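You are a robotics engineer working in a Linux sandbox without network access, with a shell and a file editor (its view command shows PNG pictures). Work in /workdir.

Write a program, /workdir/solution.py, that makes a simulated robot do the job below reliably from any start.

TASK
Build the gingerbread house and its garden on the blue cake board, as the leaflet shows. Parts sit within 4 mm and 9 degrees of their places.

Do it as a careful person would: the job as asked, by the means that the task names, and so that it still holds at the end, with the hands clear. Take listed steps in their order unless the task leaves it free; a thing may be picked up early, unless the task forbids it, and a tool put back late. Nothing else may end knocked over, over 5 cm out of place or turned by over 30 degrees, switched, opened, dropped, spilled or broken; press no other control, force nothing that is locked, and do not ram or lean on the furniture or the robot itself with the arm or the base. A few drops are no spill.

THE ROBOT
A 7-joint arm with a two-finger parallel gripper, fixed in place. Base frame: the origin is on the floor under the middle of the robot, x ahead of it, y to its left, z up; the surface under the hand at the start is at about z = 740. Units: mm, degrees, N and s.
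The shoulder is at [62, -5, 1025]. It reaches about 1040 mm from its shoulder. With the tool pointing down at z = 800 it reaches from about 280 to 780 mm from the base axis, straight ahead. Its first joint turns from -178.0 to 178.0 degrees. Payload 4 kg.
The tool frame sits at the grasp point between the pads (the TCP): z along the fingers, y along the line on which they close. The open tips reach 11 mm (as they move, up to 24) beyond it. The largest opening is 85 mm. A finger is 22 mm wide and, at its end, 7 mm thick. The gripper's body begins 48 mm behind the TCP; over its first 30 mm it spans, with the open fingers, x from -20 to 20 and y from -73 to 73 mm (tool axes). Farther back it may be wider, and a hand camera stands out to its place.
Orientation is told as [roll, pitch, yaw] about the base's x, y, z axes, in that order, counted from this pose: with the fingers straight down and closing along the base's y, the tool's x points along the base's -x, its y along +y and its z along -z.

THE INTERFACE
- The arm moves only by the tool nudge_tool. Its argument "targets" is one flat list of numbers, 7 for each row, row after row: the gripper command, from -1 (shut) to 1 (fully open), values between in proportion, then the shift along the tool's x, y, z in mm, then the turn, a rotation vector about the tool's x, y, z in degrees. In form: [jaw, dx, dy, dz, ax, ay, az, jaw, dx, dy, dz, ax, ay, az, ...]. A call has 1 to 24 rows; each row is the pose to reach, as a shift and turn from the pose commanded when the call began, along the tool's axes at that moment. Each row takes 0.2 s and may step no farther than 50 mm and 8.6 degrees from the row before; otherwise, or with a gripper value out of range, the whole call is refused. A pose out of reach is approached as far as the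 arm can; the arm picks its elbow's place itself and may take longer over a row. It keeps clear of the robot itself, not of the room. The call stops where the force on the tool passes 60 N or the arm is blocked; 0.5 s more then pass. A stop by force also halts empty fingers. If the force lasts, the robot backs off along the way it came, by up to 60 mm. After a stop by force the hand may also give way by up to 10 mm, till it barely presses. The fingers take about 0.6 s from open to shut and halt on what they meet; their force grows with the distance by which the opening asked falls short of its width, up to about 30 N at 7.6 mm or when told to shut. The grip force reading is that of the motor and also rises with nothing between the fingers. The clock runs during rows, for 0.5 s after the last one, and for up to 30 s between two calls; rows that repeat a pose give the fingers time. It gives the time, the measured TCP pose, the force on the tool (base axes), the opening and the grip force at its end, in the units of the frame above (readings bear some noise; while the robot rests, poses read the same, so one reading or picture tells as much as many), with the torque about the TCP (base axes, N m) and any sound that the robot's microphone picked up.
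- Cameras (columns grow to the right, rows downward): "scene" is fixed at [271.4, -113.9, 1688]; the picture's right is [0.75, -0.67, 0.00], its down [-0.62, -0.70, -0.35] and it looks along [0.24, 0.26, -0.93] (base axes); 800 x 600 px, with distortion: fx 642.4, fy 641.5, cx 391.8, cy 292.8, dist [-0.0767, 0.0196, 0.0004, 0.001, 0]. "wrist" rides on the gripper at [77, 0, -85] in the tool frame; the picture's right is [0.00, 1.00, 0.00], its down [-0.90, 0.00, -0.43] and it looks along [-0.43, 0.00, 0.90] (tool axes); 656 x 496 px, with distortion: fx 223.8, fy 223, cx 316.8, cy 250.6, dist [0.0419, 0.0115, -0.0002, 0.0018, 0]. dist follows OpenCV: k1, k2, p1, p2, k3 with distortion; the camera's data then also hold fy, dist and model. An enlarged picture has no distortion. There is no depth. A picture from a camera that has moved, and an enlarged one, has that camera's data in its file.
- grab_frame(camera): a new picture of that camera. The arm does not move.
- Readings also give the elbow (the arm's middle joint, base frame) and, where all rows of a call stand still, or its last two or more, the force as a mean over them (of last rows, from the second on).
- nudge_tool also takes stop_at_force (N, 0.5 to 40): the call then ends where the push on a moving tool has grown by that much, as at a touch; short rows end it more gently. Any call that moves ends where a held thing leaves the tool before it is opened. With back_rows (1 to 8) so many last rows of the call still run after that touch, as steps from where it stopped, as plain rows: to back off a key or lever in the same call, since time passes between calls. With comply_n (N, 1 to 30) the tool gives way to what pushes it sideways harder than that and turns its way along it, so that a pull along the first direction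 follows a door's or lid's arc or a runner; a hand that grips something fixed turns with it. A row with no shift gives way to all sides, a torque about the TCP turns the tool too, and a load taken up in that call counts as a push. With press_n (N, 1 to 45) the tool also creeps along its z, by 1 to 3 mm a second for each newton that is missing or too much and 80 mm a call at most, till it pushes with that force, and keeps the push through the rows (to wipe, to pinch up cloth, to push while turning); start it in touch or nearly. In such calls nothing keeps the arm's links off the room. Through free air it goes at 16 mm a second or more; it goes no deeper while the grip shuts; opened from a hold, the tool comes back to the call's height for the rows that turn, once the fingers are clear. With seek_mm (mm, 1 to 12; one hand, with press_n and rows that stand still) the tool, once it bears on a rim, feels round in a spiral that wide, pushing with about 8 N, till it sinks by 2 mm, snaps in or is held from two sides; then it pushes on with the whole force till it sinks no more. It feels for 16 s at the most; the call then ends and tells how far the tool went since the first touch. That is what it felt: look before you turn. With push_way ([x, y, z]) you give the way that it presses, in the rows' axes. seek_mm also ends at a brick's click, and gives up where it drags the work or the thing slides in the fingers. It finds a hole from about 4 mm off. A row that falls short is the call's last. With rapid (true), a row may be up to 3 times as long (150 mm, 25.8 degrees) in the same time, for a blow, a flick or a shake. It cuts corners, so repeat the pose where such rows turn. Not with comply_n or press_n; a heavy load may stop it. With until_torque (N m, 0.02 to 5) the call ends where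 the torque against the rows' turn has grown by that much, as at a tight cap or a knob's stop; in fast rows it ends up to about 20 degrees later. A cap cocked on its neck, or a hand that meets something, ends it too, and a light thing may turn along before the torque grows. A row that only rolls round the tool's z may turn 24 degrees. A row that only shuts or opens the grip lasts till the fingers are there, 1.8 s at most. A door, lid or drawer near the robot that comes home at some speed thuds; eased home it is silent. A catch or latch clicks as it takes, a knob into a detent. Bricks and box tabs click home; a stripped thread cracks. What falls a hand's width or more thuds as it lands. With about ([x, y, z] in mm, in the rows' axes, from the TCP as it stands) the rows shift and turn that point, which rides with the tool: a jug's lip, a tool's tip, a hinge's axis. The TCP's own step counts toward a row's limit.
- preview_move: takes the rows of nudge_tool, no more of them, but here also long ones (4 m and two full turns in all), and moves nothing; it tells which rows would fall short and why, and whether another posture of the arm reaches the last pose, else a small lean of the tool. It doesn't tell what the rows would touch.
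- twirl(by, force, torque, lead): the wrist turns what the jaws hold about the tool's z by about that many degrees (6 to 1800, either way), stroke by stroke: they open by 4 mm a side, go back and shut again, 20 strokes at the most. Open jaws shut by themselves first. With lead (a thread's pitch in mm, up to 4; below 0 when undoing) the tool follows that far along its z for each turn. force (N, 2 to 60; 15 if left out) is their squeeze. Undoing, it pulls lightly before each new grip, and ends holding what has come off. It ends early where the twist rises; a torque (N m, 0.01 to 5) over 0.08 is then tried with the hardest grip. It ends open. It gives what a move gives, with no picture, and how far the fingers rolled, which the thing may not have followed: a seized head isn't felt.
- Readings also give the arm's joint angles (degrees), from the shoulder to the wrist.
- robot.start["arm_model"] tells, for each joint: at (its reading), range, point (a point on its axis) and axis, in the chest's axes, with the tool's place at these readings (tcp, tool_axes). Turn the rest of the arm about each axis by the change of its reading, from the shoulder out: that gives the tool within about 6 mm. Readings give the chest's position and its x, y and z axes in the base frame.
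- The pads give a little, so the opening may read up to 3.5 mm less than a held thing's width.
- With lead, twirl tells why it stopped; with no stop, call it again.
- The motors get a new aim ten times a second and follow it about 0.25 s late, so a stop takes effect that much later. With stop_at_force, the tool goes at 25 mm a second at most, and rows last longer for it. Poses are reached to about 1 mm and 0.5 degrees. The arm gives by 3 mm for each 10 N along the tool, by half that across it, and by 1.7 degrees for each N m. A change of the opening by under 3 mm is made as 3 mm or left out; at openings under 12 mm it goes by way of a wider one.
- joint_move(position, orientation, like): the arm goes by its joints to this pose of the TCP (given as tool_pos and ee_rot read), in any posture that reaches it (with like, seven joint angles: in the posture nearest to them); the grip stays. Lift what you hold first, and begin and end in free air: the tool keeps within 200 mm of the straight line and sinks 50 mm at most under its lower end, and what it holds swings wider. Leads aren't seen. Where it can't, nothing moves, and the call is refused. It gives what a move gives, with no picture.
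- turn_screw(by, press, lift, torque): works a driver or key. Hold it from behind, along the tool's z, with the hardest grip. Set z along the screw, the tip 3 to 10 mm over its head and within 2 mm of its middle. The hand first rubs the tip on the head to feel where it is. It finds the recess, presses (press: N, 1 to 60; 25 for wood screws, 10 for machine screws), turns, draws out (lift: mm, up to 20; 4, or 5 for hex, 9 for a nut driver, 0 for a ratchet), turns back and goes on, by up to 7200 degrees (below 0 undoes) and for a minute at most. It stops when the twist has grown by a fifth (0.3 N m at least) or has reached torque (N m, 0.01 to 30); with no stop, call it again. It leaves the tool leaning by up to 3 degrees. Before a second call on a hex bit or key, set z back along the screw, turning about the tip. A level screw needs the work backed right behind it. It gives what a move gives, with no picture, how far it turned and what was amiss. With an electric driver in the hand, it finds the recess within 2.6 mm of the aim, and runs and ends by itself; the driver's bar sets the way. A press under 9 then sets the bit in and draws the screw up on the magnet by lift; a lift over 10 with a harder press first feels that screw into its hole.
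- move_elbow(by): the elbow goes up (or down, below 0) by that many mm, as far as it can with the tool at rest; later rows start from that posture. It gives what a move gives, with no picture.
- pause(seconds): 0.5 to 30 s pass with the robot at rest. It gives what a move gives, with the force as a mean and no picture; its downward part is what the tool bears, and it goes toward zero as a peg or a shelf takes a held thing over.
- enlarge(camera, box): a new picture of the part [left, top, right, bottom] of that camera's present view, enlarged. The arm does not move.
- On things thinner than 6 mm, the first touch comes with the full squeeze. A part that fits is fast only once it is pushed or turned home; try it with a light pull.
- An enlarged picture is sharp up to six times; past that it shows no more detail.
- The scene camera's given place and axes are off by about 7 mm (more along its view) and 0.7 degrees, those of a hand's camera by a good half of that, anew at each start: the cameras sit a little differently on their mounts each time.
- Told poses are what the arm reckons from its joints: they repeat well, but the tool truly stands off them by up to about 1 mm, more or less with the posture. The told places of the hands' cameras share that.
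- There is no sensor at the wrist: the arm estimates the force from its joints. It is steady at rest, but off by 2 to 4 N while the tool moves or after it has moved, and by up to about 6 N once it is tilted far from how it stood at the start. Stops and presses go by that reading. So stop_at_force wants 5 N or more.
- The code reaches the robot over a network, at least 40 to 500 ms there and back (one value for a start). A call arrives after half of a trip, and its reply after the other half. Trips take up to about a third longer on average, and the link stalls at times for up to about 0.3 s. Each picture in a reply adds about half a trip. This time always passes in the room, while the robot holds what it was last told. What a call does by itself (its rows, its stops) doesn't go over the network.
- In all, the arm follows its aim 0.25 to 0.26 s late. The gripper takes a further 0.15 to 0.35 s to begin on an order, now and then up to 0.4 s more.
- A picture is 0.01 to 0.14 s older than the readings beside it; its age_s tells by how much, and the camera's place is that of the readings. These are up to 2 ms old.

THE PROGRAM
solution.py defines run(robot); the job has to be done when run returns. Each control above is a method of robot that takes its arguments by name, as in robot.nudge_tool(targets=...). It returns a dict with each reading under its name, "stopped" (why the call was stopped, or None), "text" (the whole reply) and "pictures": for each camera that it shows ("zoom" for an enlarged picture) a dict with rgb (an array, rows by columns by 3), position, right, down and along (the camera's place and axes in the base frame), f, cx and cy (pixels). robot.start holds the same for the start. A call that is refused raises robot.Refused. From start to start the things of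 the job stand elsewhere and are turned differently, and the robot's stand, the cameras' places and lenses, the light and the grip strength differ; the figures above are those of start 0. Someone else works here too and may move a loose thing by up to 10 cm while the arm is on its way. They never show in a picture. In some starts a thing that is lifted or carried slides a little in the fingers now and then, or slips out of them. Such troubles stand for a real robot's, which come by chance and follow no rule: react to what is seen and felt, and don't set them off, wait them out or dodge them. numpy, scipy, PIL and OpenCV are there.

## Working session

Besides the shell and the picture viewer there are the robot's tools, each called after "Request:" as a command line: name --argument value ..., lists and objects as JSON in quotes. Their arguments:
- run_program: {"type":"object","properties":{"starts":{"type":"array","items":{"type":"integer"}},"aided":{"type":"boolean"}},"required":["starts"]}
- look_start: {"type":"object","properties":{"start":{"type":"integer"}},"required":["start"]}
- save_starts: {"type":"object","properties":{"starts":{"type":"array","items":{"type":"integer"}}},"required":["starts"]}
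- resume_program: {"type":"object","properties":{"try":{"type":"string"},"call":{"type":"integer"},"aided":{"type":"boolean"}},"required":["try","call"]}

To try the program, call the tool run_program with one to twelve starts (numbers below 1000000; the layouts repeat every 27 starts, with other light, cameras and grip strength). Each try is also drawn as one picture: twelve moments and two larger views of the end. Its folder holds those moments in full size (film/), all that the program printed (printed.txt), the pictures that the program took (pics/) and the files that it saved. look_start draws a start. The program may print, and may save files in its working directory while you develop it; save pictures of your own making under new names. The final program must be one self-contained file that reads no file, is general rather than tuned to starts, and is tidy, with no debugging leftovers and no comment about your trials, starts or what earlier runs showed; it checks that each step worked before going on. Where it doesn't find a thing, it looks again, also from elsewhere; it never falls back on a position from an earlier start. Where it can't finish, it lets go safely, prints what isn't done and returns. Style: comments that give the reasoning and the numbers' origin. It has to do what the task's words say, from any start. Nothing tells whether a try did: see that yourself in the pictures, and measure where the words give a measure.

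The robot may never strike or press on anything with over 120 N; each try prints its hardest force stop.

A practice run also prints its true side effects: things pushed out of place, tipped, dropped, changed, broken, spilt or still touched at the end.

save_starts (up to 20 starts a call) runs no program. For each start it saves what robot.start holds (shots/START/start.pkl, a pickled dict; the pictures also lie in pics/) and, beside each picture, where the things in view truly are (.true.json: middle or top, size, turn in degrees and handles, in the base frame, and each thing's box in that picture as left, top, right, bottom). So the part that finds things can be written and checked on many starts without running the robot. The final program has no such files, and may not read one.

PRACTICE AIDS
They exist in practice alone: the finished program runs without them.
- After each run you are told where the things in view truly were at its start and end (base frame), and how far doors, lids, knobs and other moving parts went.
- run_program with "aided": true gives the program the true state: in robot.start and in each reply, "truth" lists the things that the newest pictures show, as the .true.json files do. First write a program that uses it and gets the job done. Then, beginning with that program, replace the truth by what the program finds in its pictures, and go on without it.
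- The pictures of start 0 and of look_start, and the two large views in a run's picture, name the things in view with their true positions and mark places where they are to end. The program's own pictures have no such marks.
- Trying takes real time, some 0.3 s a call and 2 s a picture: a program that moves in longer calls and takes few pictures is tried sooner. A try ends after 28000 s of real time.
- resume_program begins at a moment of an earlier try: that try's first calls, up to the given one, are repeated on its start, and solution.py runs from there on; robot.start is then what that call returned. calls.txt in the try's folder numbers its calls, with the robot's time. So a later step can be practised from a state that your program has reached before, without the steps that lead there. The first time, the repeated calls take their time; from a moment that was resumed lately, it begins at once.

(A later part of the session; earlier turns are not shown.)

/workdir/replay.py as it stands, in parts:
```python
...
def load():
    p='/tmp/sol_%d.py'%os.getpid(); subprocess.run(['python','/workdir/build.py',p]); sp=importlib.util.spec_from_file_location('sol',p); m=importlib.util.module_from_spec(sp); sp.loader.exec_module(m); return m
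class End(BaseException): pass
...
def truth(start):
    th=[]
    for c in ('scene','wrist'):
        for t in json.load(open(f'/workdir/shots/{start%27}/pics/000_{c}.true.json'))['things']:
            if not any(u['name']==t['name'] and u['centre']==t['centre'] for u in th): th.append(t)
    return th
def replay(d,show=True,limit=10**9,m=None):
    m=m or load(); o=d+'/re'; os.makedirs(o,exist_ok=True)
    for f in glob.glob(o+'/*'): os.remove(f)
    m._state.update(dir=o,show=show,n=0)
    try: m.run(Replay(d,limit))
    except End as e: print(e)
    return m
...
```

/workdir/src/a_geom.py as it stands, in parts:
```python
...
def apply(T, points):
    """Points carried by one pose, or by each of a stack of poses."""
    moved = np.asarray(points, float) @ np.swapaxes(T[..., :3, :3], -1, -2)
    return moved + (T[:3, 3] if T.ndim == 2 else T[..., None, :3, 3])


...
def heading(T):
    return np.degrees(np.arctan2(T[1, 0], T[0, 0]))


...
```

```bash
cd /workdir; cat src/e_parts.py src/f_bench.py
```

```text
from d_arm import *  # DEV

# ------------------------------------------------------------------ the parts and the ways to hold them

class Grip:
    """The tool's pose in a part's frame, the width between the pads, and how much to avoid it."""

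    def __init__(self, T, width, cost, bite):
        self.T, self.width, self.cost = T, width, cost
        self.wide = min(85, round(width + 11))            # the opening on the way in and out
        self.pivot = pose((0, 0, tip(width) - bite))      # the middle of the contact, in the tool frame


def grips(point, closing, width, tilts, bites, offsets=(0,), cost=0.0, way=-Z):
    """Grips on a point, closing along an axis. The tool comes along way, tilted about that
    axis; its tips reach bite past the point, with the pads shifted sideways by offset."""
    found = []
    for y, tilt, bite, offset in itertools.product((closing, -closing), tilts, bites, offsets):
        T = np.eye(4)
        z = Rotation.from_rotvec(y * tilt, degrees=True).apply(way)
        T[:3, :3] = np.c_[np.cross(y, z), y, z]
        T[:3, 3] = point + (bite - tip(width)) * z + offset * T[:3, 0]
        found.append(Grip(T, width, cost + (tilt / 60) ** 2 + 0.3 * (bites[0] - bite) + 0.1 * abs(offset), bite))
    return found


def level_axes(step):
    return [pose(z=yaw)[:3, 0] for yaw in range(0, 180, step)]


def either_way(*tilts):
    return sorted({*tilts, *(-t for t in tilts)})


class Kind:
    """What like parts share.

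    stances are the ways it can rest on a level surface (poses over that surface),
    flips the turns that leave it looking the same, stages the heights over its place
    at which it is looked at on the way down, and play how far it may turn in the
    fingers about the tool's x, y and z.
    """

    def __init__(self, solid, ways_to_hold, stances, stages, play, turn=180):
        self.solid, self.grips, self.stances, self.stages, self.play = solid, ways_to_hold, stances, stages, play
        self.colour = solid.shapes[0].colour
        self.flips = [pose(z=yaw) for yaw in range(0, 360, turn)]
        self.round = turn < 90

    def error(self, T, goal):
        """The distance and the turn from a pose to a goal, whichever way round the part is."""
        distance = np.linalg.norm(apply(T, self.solid.middle) - apply(goal, self.solid.middle))
        if self.round:
            return distance, angle(T[:3, 2], goal[:3, 2])
        return distance, min(apart(T, goal @ flip)[1] for flip in self.flips)


def plate_kind(solid, height, bites, stages):
    """A plate is held by its faces at this height. The first stage clears the rails
    (9.5 mm high) or the parts between which it goes down."""
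    held = grips(height * Z, Y, THICK, either_way(0, 15, 30, 45), bites)
    stances = [np.eye(4), pose((0, 0, THICK / 2), x=90)]
    return Kind(solid, held, stances, stages, (0.3, 3, 0.3))


def lollipop_kind(colour):
    upright = [g for axis in level_axes(15) for g in grips(0 * Z, axis, 22, either_way(0, 20), [8])]
    lying = grips(0 * Z, Y, 22, either_way(30, 40, 50, 60, 80, 100), [8, 5], [0, -5, 5])
    # Lying, it rests on its head and on the end of its stick.
    stances = [pose((0, 0, 11), y=90 - np.degrees(np.arcsin(9 / STICK)))]
    return Kind(lollipop(colour), upright + lying, stances, [22], (3, 4, 3), turn=15)


def chimney_kind():
    tilts = either_way(0, 20, 35, 45, 55, 70, 90, 135, 180)
    held = grips(23 * Z, Y, 22, tilts, [8, 5], [0, -5, 5]) + grips(23 * Z, X, 32, tilts, [8, 5], [0, -5, 5], cost=0.5)
    stances = [np.eye(4), pose((0, 0, 11), x=90), pose((0, 0, 16), y=90), pose((0, 0, 36.5), x=180)]
    return Kind(CHIMNEY, held, stances, [16], (0.5, 3, 0.5))


def roof_kind():
    held = [g for axis in level_axes(30) for g in grips(17 * Z, axis, 18, either_way(0, 15, 30), [7.5, 5.5, 3.5])]
    return Kind(ROOF, held, [np.eye(4)], [14], (1, 3, 3))


class Thing:
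    """A solid with its pose, once found, and the thing that it rests on and moves with."""

    def __init__(self, name, solid):
        self.name, self.solid, self.T, self.base = name, solid, None, None


class Part(Thing):
    """goal is its place on the board; it comes packed at rest on its holder."""

    def __init__(self, name, kind, goal, holder, rest):
        super().__init__(name, kind.solid)
        self.kind, self.goal, self.holder, self.rest = kind, goal, holder, rest


def kit(slotted, flat):
    """The parts in the leaflet's order."""
    side, fence, roof = plate_kind(SIDE, 52, [11, 8], [80, 16]), plate_kind(FENCE, 22, [8, 6], [16]), roof_kind()
    # A roof lies on the slopes with its lower edge 1.2 mm short of the gables' hooks.
    eave = pose((GABLE[5][0], 0, GABLE[5][1]), y=PITCH) @ pose((-34.6 - 1.2, 0, 0))
    # The chimney's notch sits where the roofs' upper faces would meet.
    ridge = GABLE[6][1] + THICK / np.cos(np.radians(PITCH)) - 12.3
    head = pose((0, 0, STICK))
    return [
        Part("window gable", plate_kind(WINDOW, 89, [12, 9], [16]), BACK, slotted, SLOTS[5]),
        Part("door gable", plate_kind(DOOR, 89, [12, 9], [16]), FRONT, slotted, SLOTS[6]),
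        Part("left side piece", side, WALLS[0], slotted, SLOTS[0]),
        Part("right side piece", side, WALLS[1], slotted, SLOTS[1]),
        Part("left roof", roof, HOUSE @ pose(z=180) @ eave, flat, ROOF_RESTS[0]),
        Part("right roof", roof, HOUSE @ eave, flat, ROOF_RESTS[1]),
        Part("chimney", chimney_kind(), HOUSE @ pose((0, 0, ridge)), flat, pose((135, 0, 0), z=90)),
        Part("forked tree half", plate_kind(FORKED, 53, [11, 8], [16]), TREE, slotted, SLOTS[3]),
        # The pads must stay above the forked half's prongs, which reach 66 mm.
        Part("pointed tree half", plate_kind(POINTED, 75, [6.5, 4], [74, 41]), TREE @ pose(z=90), slotted, SLOTS[4]),
        Part("red lollipop", lollipop_kind("red"), SOCKETS[0] @ head, flat, STICK_RESTS[0] @ head),
        Part("yellow lollipop", lollipop_kind("yellow"), SOCKETS[1] @ head, flat, STICK_RESTS[1] @ head),
        Part("figure", plate_kind(FIGURE, 54, [11, 8], [16]), FIGURE_SLOT, slotted, SLOTS[2]),
        Part("left fence", fence, FENCE_SLOTS[0], flat, FENCE_RESTS[0]),
        Part("right fence", fence, FENCE_SLOTS[1], flat, FENCE_RESTS[1]),
    ]
from e_parts import *  # DEV

# ------------------------------------------------------------------ the bench and getting about on it

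CLUTTER = 800.0    # the cloths and boxes around the work reach about 60 mm above the table
MARGIN = 12.0      # kept to everything on the way from place to place


class Relief:
    """The height of whatever is within MARGIN of each spot around a centre."""

    CELL, REACH = 4.0, 800.0

    def __init__(self, centre, things):
        self.origin = centre[:2] - self.REACH
        heights = np.full((int(2 * self.REACH / self.CELL),) * 2, CLUTTER, np.float32)
        for solid, T in things:
            points = apply(T, solid.skin(3 if solid.radius < 200 else 10)[0])
            np.maximum.at(heights, self.cells(points), points[:, 2])
        size = 2 * int(MARGIN / self.CELL) + 1
        self.heights = cv2.dilate(heights, cv2.getStructuringElement(cv2.MORPH_ELLIPSE, (size, size)))

    def cells(self, points):
        k = ((points[..., :2] - self.origin) / self.CELL).astype(int).clip(0, int(2 * self.REACH / self.CELL) - 1)
        return k[..., 0], k[..., 1]

    def lift(self, poses, points):
        """How far each pose has to go up for its points to clear everything."""
        p = apply(poses, points)
        return (self.heights[self.cells(p)] + MARGIN - p[..., 2]).max(-1)


def arch(needs):
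    """The lowest heights, one for each need, that meet them all without a dip between."""
    heights = np.array(needs, float)
    for i, j in itertools.combinations(range(len(needs)), 2):
        heights[i:j + 1] = np.maximum(heights[i:j + 1], np.linspace(needs[i], needs[j], j - i + 1))
    return heights


class Bench:
    """Where everything is, and the ways for the hand between it."""

    def __init__(self, arm):
        self.arm = arm
        self.board, self.leaflet = Thing("board", BOARD), Thing("leaflet", LEAFLET_ROOM)
        self.slotted, self.flat = Thing("slotted holder", SLOTTED), Thing("flat holder", FLAT)
        self.parts = kit(self.slotted, self.flat)
        self.things = [self.board, self.slotted, self.flat, self.leaflet, *self.parts]
        self.held, self.in_hand = None, None    # the part in the fingers, and its pose in the tool frame

    def around(self, *leaving):
        """The (solid, pose) pairs of the things that have been found, without these."""
        if self.held:
            self.held.T = self.arm.T @ self.in_hand
        return [(t.solid, t.T) for t in self.things if t.T is not None and t not in leaving]

    def move(self, thing, T):
        """Note a thing's new pose, and take along what rests on it."""
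        for part in self.parts:
            if part.base is thing and part.T is not None:
                part.T = T @ inv(thing.T) @ part.T
        thing.T = T

    def relief(self):
        return Relief(self.board.T[:3, 3], self.around(self.held))

    def moving_points(self, opening=None):
        """The surface of the hand and of what it holds, in the tool frame."""
        points = hand_points(round(self.arm.asked if opening is None else opening))
        return np.r_[points, apply(self.in_hand, self.held.solid.skin(5)[0])] if self.held else points

    def route(self, A, B, points, relief):
        """Poses that lead up from A, over everything and down to B, or None.

        The tool turns as the joints would take it, which keeps the last joint within
        its range. The way bows toward the robot where that saves a climb.
        """
        chain = self.arm.chain
        q = chain.solve([A, B])[0]
        steps = int(max(np.linalg.norm(B[:2, 3] - A[:2, 3]) / 17, np.degrees(np.abs(q[1] - q[0]).max()) / 3.5)) + 1
        share = np.linspace(0, 1, 2 * (steps // 2) + 3)[:, None]
        level = chain.forward(q[0] + share * (q[1] - q[0]))[0]
        level[0], level[-1] = A, B
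        line = A[:3, 3] + share * (B[:3, 3] - A[:3, 3])
        ways = []
        for bow in (0, 50, 100):
            poses = level.copy()
            poses[:, :3, 3] = line - unit(line * [1, 1, 0]) * bow * np.sin(np.pi * share)
            poses[:, 2, 3] = arch(line[:, 2] + relief.lift(poses, points).clip(0))
            ways.append((poses[:, 2, 3].max() + bow / 2, poses[::2]))
        for _, poses in sorted(ways, key=lambda way: way[0]):
            if chain.solve(poses)[1].all():
                # A repeated pose keeps the lagging arm from cutting a corner.
                rise = [poses[0]] * 2 if poses[0, 2, 3] > A[2, 3] + 1 else []
                fall = [poses[-1]] * 2 if poses[-1, 2, 3] > B[2, 3] + 1 else []
                return [*rise, *poses[1:-1], *fall, B]
        return None

    def travel(self, T):
        path = self.route(self.arm.T, T, self.moving_points(), self.relief())
        if path is None:
            raise Setback("there is no clear way there")
        self.arm.follow(path, 45)

    def viewpoints(self, target, distance):
        """Clear, reachable tool poses that have the target this far from the camera, in the
        part of the picture that the fingers leave free."""
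        poses = []
        for yaw, pitch, aside, up in itertools.product(range(0, 360, 20), (-20, 0, 20), (-25, 0, 25), (10, 25)):
            T = pose(z=yaw) @ DOWN @ pose(y=pitch)
            C = T @ self.arm.camera
            poses.append(shifted(T, target - apply(C @ pose(x=up, y=aside), distance * Z)))
        poses = np.array(poses)
        poses = poses[self.relief().lift(poses, self.moving_points()) < 0]
        q, reached = self.arm.chain.solve(poses) if len(poses) else (np.zeros((0, 7)), [])
        return poses[reached], q[reached]

    def tour(self, points, count, leaving=(), earlier=(), turning=False):
        """Look at these points from so many sides, each one well apart from those before.
        With turning, the tool's headings are well apart too."""
        centre = (points.min(0) + points.max(0)) / 2
        distance = max(165.0, 1.3 * np.linalg.norm(points - centre, axis=1).max())
        options = [self.viewpoints(centre, distance + more) for more in (0, 70)]
        poses, q = (np.concatenate(c) for c in zip(*options))
        cameras = poses @ self.arm.camera
        ways = cameras[:, :3, 3] - centre
        own = np.linalg.norm(ways, axis=1) / 100 + ((angle(ways, Z) - 27) / 15) ** 2
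        probes = points[np.random.default_rng(0).permutation(len(points))[:40]]
        others, views = self.around(*leaving), []
        for _ in range(count):
            cost = own + 0.5 * np.abs(q - self.arm.q).max(1)
            for view in [*earlier, *views]:
                cost += ((45 - angle(ways, view.eye - centre)).clip(0) / 15) ** 2
                cost += turning * ((75 - angle(cameras[:, :3, 0], view.T[:3, 0])).clip(0) / 15) ** 2
            best = np.argsort(cost)[:25]
            for i in best:
                view = View(self.arm.lens, cameras[i], screens=[(fingers(round(self.arm.asked)), poses[i])])
                cost[i] += 8 * (1 - view.sees(probes, others).mean())
            for i in best[np.argsort(cost[best])][:8]:
                path = self.route(self.arm.T, poses[i], self.moving_points(), self.relief())
                if path:
                    self.arm.follow(path, 45)
                    views.append(self.arm.look(points))
                    break
        if not views:
            raise Setback("there is no place to look from")
        return views
```

```bash
cd /workdir; cat src/g_finder.py src/h_main.py src/z_dev.py build.py replay.py
```

```text
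from f_bench import *  # DEV

# ------------------------------------------------------------------ finding things

GOOD = 0.55        # a right pose has over this share of its outline on the pictures' edges

# For the first search: the board's top in a rim of table, and the leaflet with the table before it.
RIMMED_BOARD = Solid([BOARD.shapes[0]] + [block(*box, -14, -13, "wood") for box in (
    (-145, -132, -130, 130), (132, 145, -130, 130), (-132, 132, -133, -120), (-132, 132, 120, 133))])
LEAFLET_FOOT = Solid([Shape([(-210, 0), (210, 0), (210, 40), (-210, 40)], 0.5, "white", pose(x=-27))] + [
    block(*box, -1, 0, "wood") for box in ((-240, 240, -25, -2), (-240, -214, -2, 30), (214, 240, -2, 30))])


def bounds(solid, T, more=0.0):
    """The corners of a box around a solid."""
    return apply(T, list(itertools.product(*zip(solid.low - more, solid.high + more))))


def surface(solid, T):
    return apply(T, solid.patches(200)[0])


def best_fit(solid, starts, views, freedom, others=(), reach=5.0):
    """The best of the fits from each of some poses."""
    fits = [fit(solid, T, views, freedom, others, reach, T @ pose(solid.middle)) for T in starts]
    return max(fits, key=lambda f: f.quality * f.count / (f.count + 20), default=Fit(None))


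def blue_patch(picture):
    """Where a picture shows a light blue patch as large as the board, or None."""
    view = View(picture, camera_pose(picture))
    cells = np.mgrid[-1000:1000:10, -1000:1000:10].transpose(1, 2, 0)
    uv = view.project(np.dstack([cells, np.full(cells.shape[:2], TABLE_TOP + BOARD_THICK)]))
    # The floor and the clothes have blue in them too, but are darker than the picture's average.
    light = view.smooth(1.0)[..., 2] > np.median(view.rgb)
    blue = sample(view.colour("blue") * light, uv)
    share = cv2.blur(blue, (19, 19)) - 0.7 * cv2.blur(blue, (45, 45))
    best = np.unravel_index(share.argmax(), share.shape)
    return np.r_[cells[best], TABLE_TOP] if share[best] > 0.2 else None


class Finder:
    """Finds the things on the bench and keeps the bench's account of them up to date."""

    def __init__(self, bench):
        self.bench, self.arm = bench, bench.arm

    def overview(self, spot):
        """Three wide pictures around a spot, from well above the leaflet's top."""
        reach = np.clip(np.hypot(*spot[:2]) - 120, 390, 520)
        bearing = np.degrees(np.arctan2(spot[1], spot[0]))
        first = -np.sign(np.degrees(self.arm.q[0]) - bearing) or 1
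        views = []
        for turn in (-22, 0, 22):
            T = pose(z=bearing + first * turn) @ pose((reach, 0, TABLE_TOP + 360), z=180) @ DOWN @ pose(y=20)
            if views:
                self.arm.follow([T], 45)
            else:
                self.arm.follow([shifted(self.arm.T, Z * max(0, T[2, 3] - self.arm.T[2, 3]))])
                self.arm.swing(T)
            corners = apply(T @ self.arm.camera, [(-78, -100, 100), (78, 15, 100)])
            views.append(self.arm.look(corners, 0))
        return views

    def spots_to_try(self):
        """Where the board may be: by the first pictures, by the scene camera once the arm
        has moved, and at last all around the front of the robot."""
        for picture in self.arm.robot.start["pictures"].values():
            yield blue_patch(picture)
        for bearing in (0, 70, -70):
            yield apply(pose(z=bearing), 550 * X)
            yield blue_patch(self.arm.robot.grab_frame(camera="scene")["pictures"]["scene"])

    def find_board(self, views, centre, reach):
        """The board's fit. Its outline is the same turned by a half, and nearly so by a
        quarter; the icing rails tell which way round it lies."""
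        clues = Clues(views)
        places = clues.spots("blue", grid(centre, reach, 15, [TABLE_TOP + BOARD_THICK]), 50, 120)
        slabs = clues.hunt(RIMMED_BOARD, spun(0 * Z, places, 10), (10, 10, 0, 0, 0, 5), keep=1, count=400)
        starts = [T @ pose(z=turn) for T in slabs for turn in (0, 90, 180, 270)]
        return best_fit(BOARD, starts, views, (10, 10, 3, 0.1, 0.1, 4), reach=10)

    def packed(self, holder):
        """The parts that stay put on a holder, as one solid in the holder's frame."""
        parts = [p for p in self.bench.parts if p.holder is holder and p.solid.radius > 36]
        return joined([(p.solid, p.rest) for p in parts])

    def survey(self):
        """Find everything, and learn how the hand camera sits on its mount."""
        bench, arm = self.bench, self.arm
        arm.jaw(85)
        for spot in self.spots_to_try():
            if spot is not None:
                views = self.overview(spot)
                for view in views:
                    view.wobble = 2.0       # the camera's mount isn't known yet
                found = self.find_board(views, spot, 350)
                log("board", found)  # DEV
                if found.quality > 0.4:
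                    break
        else:
            raise Setback("the board isn't to be seen")
        bench.board.T = found.T
        self.balance(views)
        centre = found.T[:3, 3]

        clues = Clues(views, bench.around())
        # The leaflet stands behind the board and faces the robot.
        places = clues.spots("wood", grid(centre, 380, 12, [TABLE_TOP]), 0, 9999)
        poses = spun(-10 * Y, places, 6)
        poses = poses[(angle(poses[:, :3, 1], poses[:, :3, 3] - centre) < 30) & (angle(poses[:, :3, 1], centre * [1, 1, 0]) < 60)]
        bench.leaflet.T = clues.hunt(LEAFLET_FOOT, poses, (8, 8, 0, 0, 0, 3), keep=1, count=300)[0]
        # The trees mark the slotted holder, and a roof's knob the flat one.
        for holder, colour, anchor in ((bench.slotted, "green", (0, 0, 25)), (bench.flat, "red", (-35, 0, 18))):
            places = clues.spots(colour, grid(centre, 450, 8, [TABLE_TOP + HOLDER_THICK + anchor[2]]), 3, 2000)
            starts = clues.hunt(self.packed(holder), spun(anchor, places, 6), (8, 8, 0, 0, 0, 3), keep=3, count=300)
            found = best_fit(self.packed(holder), starts, views, (6, 6, 3, 0.1, 0.1, 3), reach=7)
            log(holder.name, found)  # DEV
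            if found.quality < 0.3:
                raise Setback(f"the {holder.name} isn't to be seen")
            holder.T = found.T
        for part in bench.parts:
            part.T, part.base = part.holder.T @ part.rest, part.holder
        show("overview", views, bench.around(bench.leaflet) + [(LEAFLET, bench.leaflet.T)])  # DEV

        seen = self.calibrate()
        for holder in (bench.slotted, bench.flat):
            views = bench.tour(surface(holder.solid, holder.T), 3, [holder, *bench.parts])
            found = fit(self.packed(holder), holder.T, views, (5, 5, 3, 0.05, 0.05, 2), reach=8)
            log(holder.name, found)  # DEV
            bench.move(holder, found.T)
            for part in bench.parts:
                if part.holder is holder:
                    self.confirm(part, views, (2, 2, 1, 3, 3, 3) if part.kind.round else (2, 2, 0.7, 0.7, 0.7, 1.5))
            seen += views
        for part in bench.parts:
            if part.T is None:
                self.search(part, seen, centre, 450)
        show("survey", seen, bench.around(bench.leaflet))  # DEV

    def balance(self, views):
        """Take the camera's colour cast from the board's known blue."""
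        top = apply(self.bench.board.T, grid(0 * Z, 110, 8, [0]))
        shades = np.concatenate([sample(v.chroma(), v.project(top[v.sees(top)])) for v in views])
        self.arm.cast = self.arm.cast + np.median(shades, 0) - BLUE_CHROMA
        for view in views:
            view.cast = self.arm.cast
            view.forget()

    def calibrate(self):
        """Solve for the board's pose and the camera's mount together, from four sides."""
        bench, arm = self.bench, self.arm
        views = bench.tour(surface(BOARD, bench.board.T), 4, [bench.board], turning=True)
        # The told mount is off by about 4 mm and 0.4 degrees.
        for reach in (12, 3):
            found = fit(BOARD, bench.board.T, views, (6, 6, 3, 0.05, 0.05, 2), reach=reach, mount=(4, 4, 6, 0.5, 0.5, 0.5))
            log("calibrated", found, untwist(found.mount))  # DEV
            bench.board.T, arm.mount = found.T, arm.mount @ found.mount
            for view in views:
                view.T = view.T @ found.mount
        if found.quality < GOOD:
            raise Setback("the board moved while it was being measured")
        return views

    def confirm(self, part, views, freedom):
        """Refine a part's pose; if it isn't where it was thought to be, forget that."""
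        found = best_fit(part.solid, [part.T], views, freedom, self.bench.around(part, self.bench.leaflet), reach=4)
        log("confirm", part.name, found)  # DEV
        part.T = found.T if found.quality > GOOD and found.count > 15 else None
        return part.T is not None

    def search(self, part, views, centre, reach):
        """Look through the views for a part that may be lying anywhere within reach."""
        bench, kind = self.bench, part.kind
        others = bench.around(part, bench.leaflet)
        clues = Clues(views, others)
        places = clues.spots(kind.colour, grid(centre, reach, 5, TABLE_TOP + np.arange(5, 80, 6)), 4, 400)
        if kind.round:
            # First the head, then the way its stick points.
            heads = clues.hunt(Solid(part.solid.shapes[:1]), spun(0 * Z, places, 360), (4, 4, 4, 0, 0, 0), keep=2)
            stances = [pose(y=lean) for lean in range(0, 140, 6)]
            starts = [T for H in heads for T in clues.hunt(part.solid, spun(0 * Z, [H[:3, 3]], 6, stances), (1, 1, 1, 3, 3, 3), keep=2)]
        else:
            starts = clues.hunt(part.solid, spun(part.solid.middle, places, 20, kind.stances), (4, 4, 4, 6, 6, 10), keep=6)
        found = best_fit(part.solid, starts, views, (4, 4, 4, 8, 8, 8), others, reach=4)
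        log("search", part.name, found)  # DEV
        if found.quality > GOOD:
            part.T = found.T
        return part.T is not None
from g_finder import *  # DEV

def run(robot):
    robot = Tape(robot) if not hasattr(robot, "replay") else robot  # DEV
    arm = Arm(robot); bench = Bench(arm); finder = Finder(bench)
    try:
        finder.survey()
    except Setback as e:
        print('setback', e)
    _state['bench']=bench
    print([p.name for p in bench.parts if p.T is None])
import pickle, time, os
_t0=time.process_time(); _state={'t':0,'n':0,'dir':'.'}
def _fmt(a):
    if type(a).__name__=='Fit':
        if a.T is None: return 'none'
        e=Rotation.from_matrix(a.T[:3,:3]).as_euler('ZYX',degrees=True)
        return 'q%.2f n%d at %s ypr %s'%(a.quality,a.count,np.round(a.T[:3,3],1),np.round(e,1))+('' if a.doubt is None else ' sd %s'%np.round(a.doubt,2))
    if isinstance(a,dict) and 'tool_pos' in a:
        _state['t']=a['t']; return '%s %s o%s g%s F%s q%s %s %s'%(a['tool_pos'],a['ee_rot'],a['opening'],a['grasp_force'],a['force'],[round(x) for x in a['joint angles']],a.get('stopped') or '',a.get('heard') or '')
    if isinstance(a,np.ndarray): return str(np.round(a,2))
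    if isinstance(a,(float,np.floating)): return '%.2f'%a
    return str(a)
def log(*a):
    np.set_printoptions(suppress=True,linewidth=200)
    s=' '.join(_fmt(x) for x in a)
    with open(_state['dir']+'/log.txt','a') as f: print('[%.0f/%.0f]'%(_state['t'],time.process_time()-_t0),s,file=f)
def record(view,picture,arm): _state['n']+=1; view.n=_state['n']
def show(tag,views,items):
    if not _state.get('show'): return
    for v in views:
        im=np.ascontiguousarray((255*(v.rgb[...,::-1]/255)**.75).astype(np.uint8))
        for j,(s,T) in enumerate(items):
            if np.linalg.norm(v.project(apply(T,s.middle))-v.size/2)>700: continue
            e=Edges(s,T,v,[x for i,x in enumerate(items) if i!=j])
            for uv,r in zip(v.project(apply(T,e.p)),e.rim):
                if r: cv2.circle(im,tuple(int(x) for x in np.round(uv*8)),5,(0,255,0),-1,cv2.LINE_AA,3)
        cv2.imwrite(_state['dir']+'/%03d_%s.jpg'%(v.n,tag.replace(' ','_')),im)
class Tape:
    def __init__(s,robot):
        s.r=robot; s.start=robot.start; s.Refused=robot.Refused; s.f=open('tape.pkl','wb'); pickle.dump(robot.start,s.f)
    def __getattr__(s,name):
        def call(**kw):
            try: r=getattr(s.r,name)(**kw)
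            except s.Refused as ex:
                pickle.dump((name,kw,str(ex)),s.f); s.f.flush(); raise
            pickle.dump((name,kw,r),s.f); s.f.flush(); return r
        return call
import sys,glob,re
final='final' in sys.argv
out=[]
for f in sorted(glob.glob('/workdir/src/*.py')):
    if f.endswith('z_dev.py') and final: continue
    L=[l for l in open(f).read().split('\n') if not (l.rstrip().endswith('# DEV') and (final or re.match(r'from \w+ import \*',l)))]
    out.append('\n'.join(L).strip('\n'))
open(sys.argv[-1] if sys.argv[-1].endswith('.py') and len(sys.argv)>1 else '/workdir/solution.py','w').write('\n\n\n'.join(out)+'\n')
import sys,pickle,os,glob,subprocess,importlib.util,traceback,json,numpy as np
def load():
    p='/tmp/sol_%d.py'%os.getpid(); subprocess.run(['python','/workdir/build.py',p]); sp=importlib.util.spec_from_file_location('sol',p); m=importlib.util.module_from_spec(sp); sp.loader.exec_module(m); return m
class End(BaseException): pass
class Replay:
    replay=True
    class Refused(Exception): pass
    def __init__(s,d,limit=10**9): s.f=open(d+'/tape.pkl','rb'); s.start=pickle.load(s.f); s.n=0; s.limit=limit
    def __getattr__(s,name):
        def call(**kw):
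            try: n,k,r=pickle.load(s.f)
            except EOFError: raise End('tape ended')
            s.n+=1
            if s.n>s.limit: raise End('limit')
            if n!=name: raise End('diverged at call %d: %s vs %s'%(s.n,name,n))
            if isinstance(r,str): raise s.Refused(r)
            return r
        return call
def truth(start):
    th=[]
    for c in ('scene','wrist'):
        for t in json.load(open(f'/workdir/shots/{start%27}/pics/000_{c}.true.json'))['things']:
            if not any(u['name']==t['name'] and u['centre']==t['centre'] for u in th): th.append(t)
    return th
def replay(d,show=True,limit=10**9,m=None):
    m=m or load(); o=d+'/re'; os.makedirs(o,exist_ok=True)
    for f in glob.glob(o+'/*'): os.remove(f)
    m._state.update(dir=o,show=show,n=0)
    try: m.run(Replay(d,limit))
    except End as e: print(e)
    return m
if __name__=='__main__': replay(sys.argv[1].rstrip('/'),limit=int(sys.argv[2]) if len(sys.argv)>2 else 10**9)
```

View /workdir/start0/pics/000_scene.png

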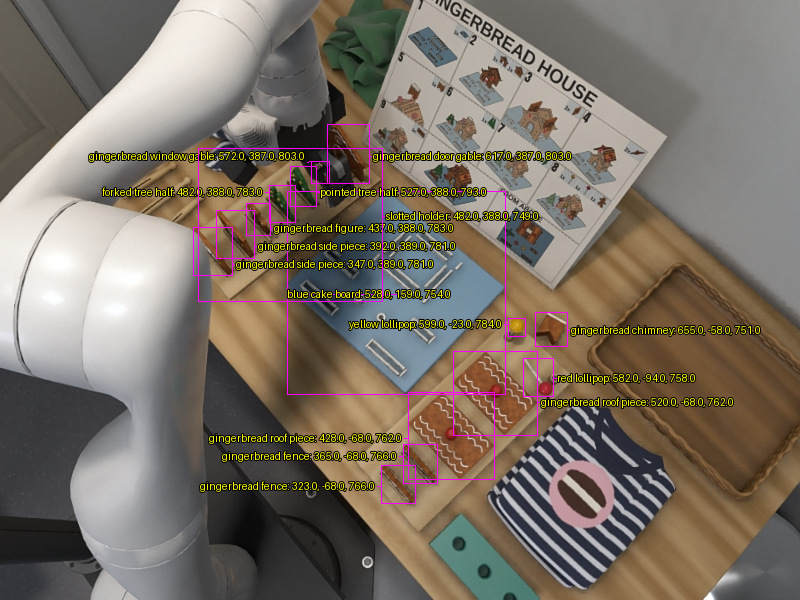

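```bash
cd /workdir; cat > dev/cmp.py <<'EOF'
import sys; sys.path.insert(0,'/workdir')
from replay import *
d=sys.argv[1].rstrip('/'); st=int(d.split('start')[1])
m=replay(d)
b=m._state['bench']
th=truth(st)
for t in b.things:
    if t.T is None: print(t.name,'none'); continue
    c=m.apply(t.T,t.solid.middle)
    u=min(th,key=lambda u:np.linalg.norm(np.array(u['centre'])-c))
    print('%-20s'%t.name,np.round(c,1),'%.1f'%m.heading(t.T),'|',u['name'],np.round(c-u['centre'],1),u.get('turn'),u.get('size'))
EOF
python dev/cmp.py runs/012_start4; python dev/cmp.py runs/012_start24; ls runs/012_start4/re; python - <<'EOF'
import json
print(json.dumps(json.load(open('/workdir/shots/4/pics/000_scene.true.json')))[:1500])
EOF
```

```text
{"time_s": 0.0, "things": [{"name": "blue cake board", "centre": [587.0, 319.0, 754.0], "size": [260.0, 235.0, 28.0], "yaw": -90.0, "tilt": 0, "foot_top_z": [740.0, 768.0], "box": [312, 202, 528, 405]}, {"name": "gingerbread window gable", "centre": [611.0, 548.0, 803.0], "size": [133.0, 7.0, 106.0], "yaw": -87.0, "tilt": 0, "foot_top_z": [750.0, 856.0], "box": [325, 137, 376, 207]}, {"name": "gingerbread door gable", "centre": [656.0, 550.0, 803.0], "size": [133.0, 7.0, 106.0], "yaw": -87.0, "tilt": 0, "foot_top_z": [750.0, 856.0], "box": [348, 124, 399, 194]}, {"name": "gingerbread side piece", "centre": [386.0, 538.0, 781.0], "size": [69.0, 7.0, 62.0], "yaw": -87.0, "tilt": 0, "foot_top_z": [750.0, 812.0], "box": [217, 223, 251, 274]}, {"name": "gingerbread side piece", "centre": [431.0, 540.0, 781.0], "size": [69.0, 7.0, 62.0], "yaw": -87.0, "tilt": 0, "foot_top_z": [750.0, 812.0], "box": [241, 207, 275, 259]}, {"name": "gingerbread roof piece", "centre": [478.0, 96.0, 762.0], "size": [69.0, 108.0, 25.0], "yaw": -2.0, "tilt": 0, "foot_top_z":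 [750.0, 775.0], "box": [405, 411, 487, 502]}, {"name": "gingerbread roof piece", "centre": [570.0, 92.0, 762.0], "size": [69.0, 108.0, 25.0], "yaw": -2.0, "tilt": 0, "foot_top_z": [750.0, 775.0], "box": [458, 378, 540, 467]}, {"name": "gingerbread chimney", "centre": [647.0, 89.0, 768.0], "size": [32.0, 22.0, 36.0], "yaw": -92.0, "tilt": 0, "foot_top_z": [750.0, 786.0], "box": [529, 375, 559, 407]}, {"name": "forked tree half", "centTraceback (most recent call last):
  File "/workdir/dev/cmp.py", line 4, in <module>
    m=replay(d)
  File "/workdir/replay.py", line 29, in replay
    try: m.run(Replay(d,limit))
               ~~~~~~^^^^^^^^^
  File "/workdir/replay.py", line 8, in __init__
    def __init__(s,d,limit=10**9): s.f=open(d+'/tape.pkl','rb'); s.start=pickle.load(s.f); s.n=0; s.limit=limit
                                       ~~~~^^^^^^^^^^^^^^^^^^^^
FileNotFoundError: [Errno 2] No such file or directory: 'runs/012_start4/tape.pkl'
Traceback (most recent call last):
  File "/workdir/dev/cmp.py", line 4, in <module>
    m=replay(d)
  File "/workdir/replay.py", line 29, in replay
    try: m.run(Replay(d,limit))
               ~~~~~~^^^^^^^^^
  File "/workdir/replay.py", line 8, in __init__
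    def __init__(s,d,limit=10**9): s.f=open(d+'/tape.pkl','rb'); s.start=pickle.load(s.f); s.n=0; s.limit=limit
                                       ~~~~^^^^^^^^^^^^^^^^^^^^
FileNotFoundError: [Errno 2] No such file or directory: 'runs/012_start24/tape.pkl'
```

```bash
cd /workdir; ls -la runs/012_start4 runs/012_start4/* | head -70; ls runs
```

```text
-rw-r--r-- 1 agent agent     580 Jan  1  1970 runs/012_start4/calls.txt
-rw-r--r-- 1 agent agent 1416985 Jan  1  1970 runs/012_start4/film.png
-rw-r--r-- 1 agent agent    4880 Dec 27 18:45 runs/012_start4/log.txt
-rw-r--r-- 1 agent agent       3 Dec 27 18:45 runs/012_start4/printed.txt
-rw-r--r-- 1 agent agent   71741 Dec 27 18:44 runs/012_start4/solution.py

runs/012_start4:
total 1492
drwxr-xr-x  5 agent agent    4096 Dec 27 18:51 .
drwxr-xr-x 16 agent agent    4096 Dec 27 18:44 ..
-rw-r--r--  1 agent agent     580 Jan  1  1970 calls.txt
drwxr-xr-x  2 agent agent    4096 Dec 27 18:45 film
-rw-r--r--  1 agent agent 1416985 Jan  1  1970 film.png
-rw-r--r--  1 agent agent    4880 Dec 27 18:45 log.txt
drwxr-xr-x  2 agent agent    4096 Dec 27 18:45 pics
-rw-r--r--  1 agent agent       3 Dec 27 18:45 printed.txt
drwxr-xr-x  2 agent agent    4096 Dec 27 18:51 re
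-rw-r--r--  1 agent agent   71741 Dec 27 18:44 solution.py

runs/012_start4/film:
total 3376
drwxr-xr-x 2 agent agent   4096 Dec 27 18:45 .
drwxr-xr-x 5 agent agent   4096 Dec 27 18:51 ..
-rw-r--r-- 1 agent agent 296401 Jan  1  1970 00_0s.png
-rw-r--r-- 1 agent agent 290885 Jan  1  1970 01_11s.png
-rw-r--r-- 1 agent agent 283395 Jan  1  1970 02_26s.png
-rw-r--r-- 1 agent agent 283395 Jan  1  1970 03_26s.png
-rw-r--r-- 1 agent agent 282987 Jan  1  1970 04_34s.png
-rw-r--r-- 1 agent agent 280947 Jan  1  1970 05_42s.png
-rw-r--r-- 1 agent agent 285839 Jan  1  1970 06_48s.png
-rw-r--r-- 1 agent agent 290506 Jan  1  1970 07_57s.png
-rw-r--r-- 1 agent agent 274459 Jan  1  1970 08_66s.png
-rw-r--r-- 1 agent agent 274459 Jan  1  1970 09_66s.png
-rw-r--r-- 1 agent agent 283275 Jan  1  1970 10_72s.png
-rw-r--r-- 1 agent agent 289806 Jan  1  1970 11_73s.png

runs/012_start4/pics:
total 6848
drwxr-xr-x 2 agent agent   4096 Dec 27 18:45 .
drwxr-xr-x 5 agent agent   4096 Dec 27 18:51 ..
-rw-r--r-- 1 agent agent    270 Jan  1  1970 000_scene.json
-rw-r--r-- 1 agent agent 755026 Jan  1  1970 000_scene.png
-rw-r--r-- 1 agent agent    269 Jan  1  1970 000_wrist.json
-rw-r--r-- 1 agent agent 415952 Jan  1  1970 000_wrist.png
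-rw-r--r-- 1 agent agent    198 Jan  1  1970 005_zoom.json
-rw-r--r-- 1 agent agent 453740 Jan  1  1970 005_zoom.png
-rw-r--r-- 1 agent agent    199 Jan  1  1970 007_zoom.json
-rw-r--r-- 1 agent agent 493902 Jan  1  1970 007_zoom.png
-rw-r--r-- 1 agent agent    196 Jan  1  1970 009_zoom.json
-rw-r--r-- 1 agent agent 434794 Jan  1  1970 009_zoom.png
-rw-r--r-- 1 agent agent    197 Jan  1  1970 012_zoom.json
-rw-r--r-- 1 agent agent 457214 Jan  1  1970 012_zoom.png
-rw-r--r-- 1 agent agent    197 Jan  1  1970 014_zoom.json
-rw-r--r-- 1 agent agent 431581 Jan  1  1970 014_zoom.png
-rw-r--r-- 1 agent agent    199 Jan  1  1970 018_zoom.json
-rw-r--r-- 1 agent agent 446055 Jan  1  1970 018_zoom.png
-rw-r--r-- 1 agent agent    194 Jan  1  1970 021_zoom.json
-rw-r--r-- 1 agent agent 428912 Jan  1  1970 021_zoom.png
-rw-r--r-- 1 agent agent    196 Jan  1  1970 024_zoom.json
-rw-r--r-- 1 agent agent 424187 Jan  1  1970 024_zoom.png
-rw-r--r-- 1 agent agent    198 Jan  1  1970 028_zoom.json
-rw-r--r-- 1 agent agent 444126 Jan  1  1970 028_zoom.png
-rw-r--r-- 1 agent agent    197 Jan  1  1970 030_zoom.json
-rw-r--r-- 1 agent agent 410947 Jan  1  1970 030_zoom.png
-rw-r--r-- 1 agent agent    200 Jan  1  1970 033_zoom.json
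-rw-r--r-- 1 agent agent 427221 Jan  1  1970 033_zoom.png
-rw-r--r-- 1 agent agent    194 Jan  1  1970 035_zoom.json
-rw-r--r-- 1 agent agent 435402 Jan  1  1970 035_zoom.png
-rw-r--r-- 1 agent agent    197 Jan  1  1970 038_zoom.json
-rw-r--r-- 1 agent agent 453326 Jan  1  1970 038_zoom.png
003_start0
004_start3
005_start6
006_start6
007_start16
008_start16
009_start16
010_start11
010_start23
011_start19
011_start23
011_start7
012_start24
012_start4
```

```bash
cd /workdir; ls runs/011_start7 | head -20; cat runs/012_start4/calls.txt; cat runs/012_start4/pics/005_zoom.json; echo; ls runs/012_start4/pics | tail -8; head -12 runs/012_start4/log.txt; python - <<'EOF'
import pickle
s=pickle.load(open('/workdir/shots/4/start.pkl','rb'))
print({k:type(v).__name__ for k,v in s.items()}); print({k:type(v).__name__ for k,v in s['pictures']['wrist'].items()})
EOF
```

```text
calls.txt
film
film.png
log.txt
pics
printed.txt
solution.py
1 1.4 s nudge_tool
2 3.2 s nudge_tool
3 10.5 s joint_move
4 10.6 s enlarge
5 12.9 s nudge_tool
6 13.0 s enlarge
7 15.2 s nudge_tool
8 15.3 s enlarge
9 25.9 s nudge_tool
10 26.0 s enlarge
11 30.5 s nudge_tool
12 30.6 s enlarge
13 34.3 s nudge_tool
14 37.7 s nudge_tool
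15 37.8 s enlarge
16 42.3 s nudge_tool
17 42.4 s enlarge
18 47.9 s nudge_tool
19 48.0 s enlarge
20 52.5 s nudge_tool
21 56.6 s nudge_tool
22 56.7 s enlarge
23 60.7 s nudge_tool
24 60.8 s enlarge
25 65.9 s nudge_tool
26 66.0 s enlarge
27 68.5 s nudge_tool
28 68.6 s enlarge
29 72.5 s nudge_tool
30 72.6 s enlarge
{"position": [361.2, 420.5, 1205.9], "right": [0.7608, -0.649, -0.0017], "down": [-0.646, -0.7575, 0.094], "along": [-0.0622, -0.0705, -0.9956], "f": 416.0, "cx": 333.9, "cy": 429.4, "age_s": 0.037}
030_zoom.json
030_zoom.png
033_zoom.json
033_zoom.png
035_zoom.json
035_zoom.png
038_zoom.json
038_zoom.png
[0/0]    arm [303.8, 372.8, 1002.7] [0.2, 0.0, -0.1] o85.2 g0.0 F[0.0, 0.0, 0.0] q[54, 21, -4, 89, 1, 70, 122]  
[1/0]    arm [303.6, 372.9, 1002.7] [0.2, 0.0, -0.1] o85.2 g0.1 F[0.0, 0.0, 0.2] q[54, 21, -4, 89, 1, 70, 122]  
[3/0]    arm [303.3, 373.1, 1100.3] [0.2, 0.0, -0.1] o85.2 g0.1 F[-1.8, 2.4, -0.2] q[53, 18, -5, 74, 2, 87, 122]  
[10/0]    arm [332.5, 387.5, 1100.2] [-0.1, 20.0, -130.5] o85.2 g0.0 F[0.1, 2.9, 0.9] q[55, 8, -1, 91, 3, 61, -8]  
[13/0]    arm [453.0, 233.7, 1100.3] [0.0, 20.2, -152.6] o85.2 g0.1 F[-0.7, 1.9, 1.5] q[40, 5, 9, 94, 0, 60, -3]  
[15/0]    arm [507.9, 48.3, 1100.0] [0.1, 19.6, -174.8] o85.2 g0.0 F[-1.5, 1.3, 0.6] q[25, 5, 20, 95, -2, 61, 1]  
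[15/4] board q0.89 n6246 at [589.4 322.7 755.9] ypr [-90.6   0.    0. ] sd [1.15 1.15 1.09 0.06 0.07 0.03]
[15/6] slotted holder q0.78 n2604 at [522.  547.  755.1] ypr [ 2.1 -0.2  0. ] sd [1.38 1.38 1.29 0.08 0.07 0.06]
[15/7] flat holder q0.60 n1475 at [512.9  96.5 752.9] ypr [-2.5 -0.   0. ] sd [1.17 1.21 1.32 0.1  0.1  0.1 ]
[26/7]    arm [602.5, 210.4, 856.1] [0.1, 20.2, -139.9] o85.2 g0.0 F[-1.4, 1.1, -0.8] q[19, 37, 4, 96, -20, 30, 40]  
[30/7]    arm [565.9, 341.2, 887.0] [-0.2, -20.1, -40.0] o85.2 g0.2 F[-2.1, 1.3, 1.1] q[43, 47, -1, 69, 23, 64, 86]  
[34/7]    arm [585.5, 391.6, 869.8] [20.1, 2.3, -136.7] o85.2 g0.1 F[-1.4, 1.1, 0.3] q[54, 56, 21, 55, 3, 68, -1]  
{'stopped': 'NoneType', 'text': 'str', 't': 'float', 'tool_pos': 'list', 'ee_rot': 'list', 'force': 'list', 'moment': 'list', 'opening': 'float', 'grasp_force': 'float', 'joint angles': 'list', 'elbow': 'list', 'chest position': 'list', 'chest axes': 'list', 'pictures': 'dict', 'arm_model': 'dict'}
{'position': 'ndarray', 'right': 'ndarray', 'down': 'ndarray', 'along': 'ndarray', 'f': 'float', 'cx': 'float', 'cy': 'float', 'fy': 'float', 'dist': 'ndarray', 'model': 'str', 'age_s': 'float', 'rgb': 'ndarray'}
```

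```bash
cd /workdir; python - <<'EOF'
s=open('src/z_dev.py').read()
i=s.index('class Tape:')
s=s[:i]+'''def _plain(x):
    if isinstance(x,dict): return {k:_plain(v) for k,v in x.items() if k not in ('rgb','text')}
    if isinstance(x,(list,tuple)): return [_plain(v) for v in x]
    if isinstance(x,np.ndarray): return x.tolist()
    return x
class Tape:
    def __init__(s,robot):
        s.r=robot; s.start=robot.start; s.Refused=robot.Refused; s.f=open('tape.txt','w'); print(json.dumps(_plain(robot.start)),file=s.f)
    def __getattr__(s,name):
        def call(**kw):
            try: r=getattr(s.r,name)(**kw)
            except s.Refused as ex:
                print(json.dumps((name,str(ex))),file=s.f,flush=True); raise
            print(json.dumps((name,_plain(r))),file=s.f,flush=True); return r
        return call
'''
s=s.replace('import pickle, time, os','import json, time, os')
open('src/z_dev.py','w').write(s)
s=open('replay.py').read()
i=s.index('class Replay:'); j=s.index('def truth(')
s=s[:i]+'''class Replay:
    replay=True
    class Refused(Exception): pass
    def __init__(s,d,limit=10**9):
        s.f=open(d+'/tape.txt'); s.n=0; s.limit=limit
        s.pics=sorted(glob.glob(d+'/pics/*.png'),key=lambda p:int(os.path.basename(p).split('_')[0]))
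        s.start=s.fill(json.loads(s.f.readline()))
    def fill(s,r):
        import cv2
        for cam,p in (r.get('pictures') or {}).items():
            f=next((f for f in s.pics if f.endswith('_'+cam+'.png')),None)
            if f is None: raise End('pictures ended')
            s.pics.remove(f)
            for k in ('position','right','down','along','dist'):
                if k in p: p[k]=np.array(p[k])
            p['rgb']=np.ascontiguousarray(cv2.imread(f)[...,::-1])
        return r
    def __getattr__(s,name):
        def call(**kw):
            l=s.f.readline()
            if not l: raise End('tape ended')
            n,r=json.loads(l)
            s.n+=1
            if s.n>s.limit: raise End('limit')
            if n!=name: raise End('diverged at call %d: %s vs %s'%(s.n,name,n))
            if isinstance(r,str): raise s.Refused(r)
            return s.fill(r)
        return call
'''+s[j:]
open('replay.py','w').write(s)
EOF
sed -i "s/u.get('turn'),u.get('size')/u['yaw'],u['tilt']/" dev/cmp.py; python build.py
```

```text
(no output)
```

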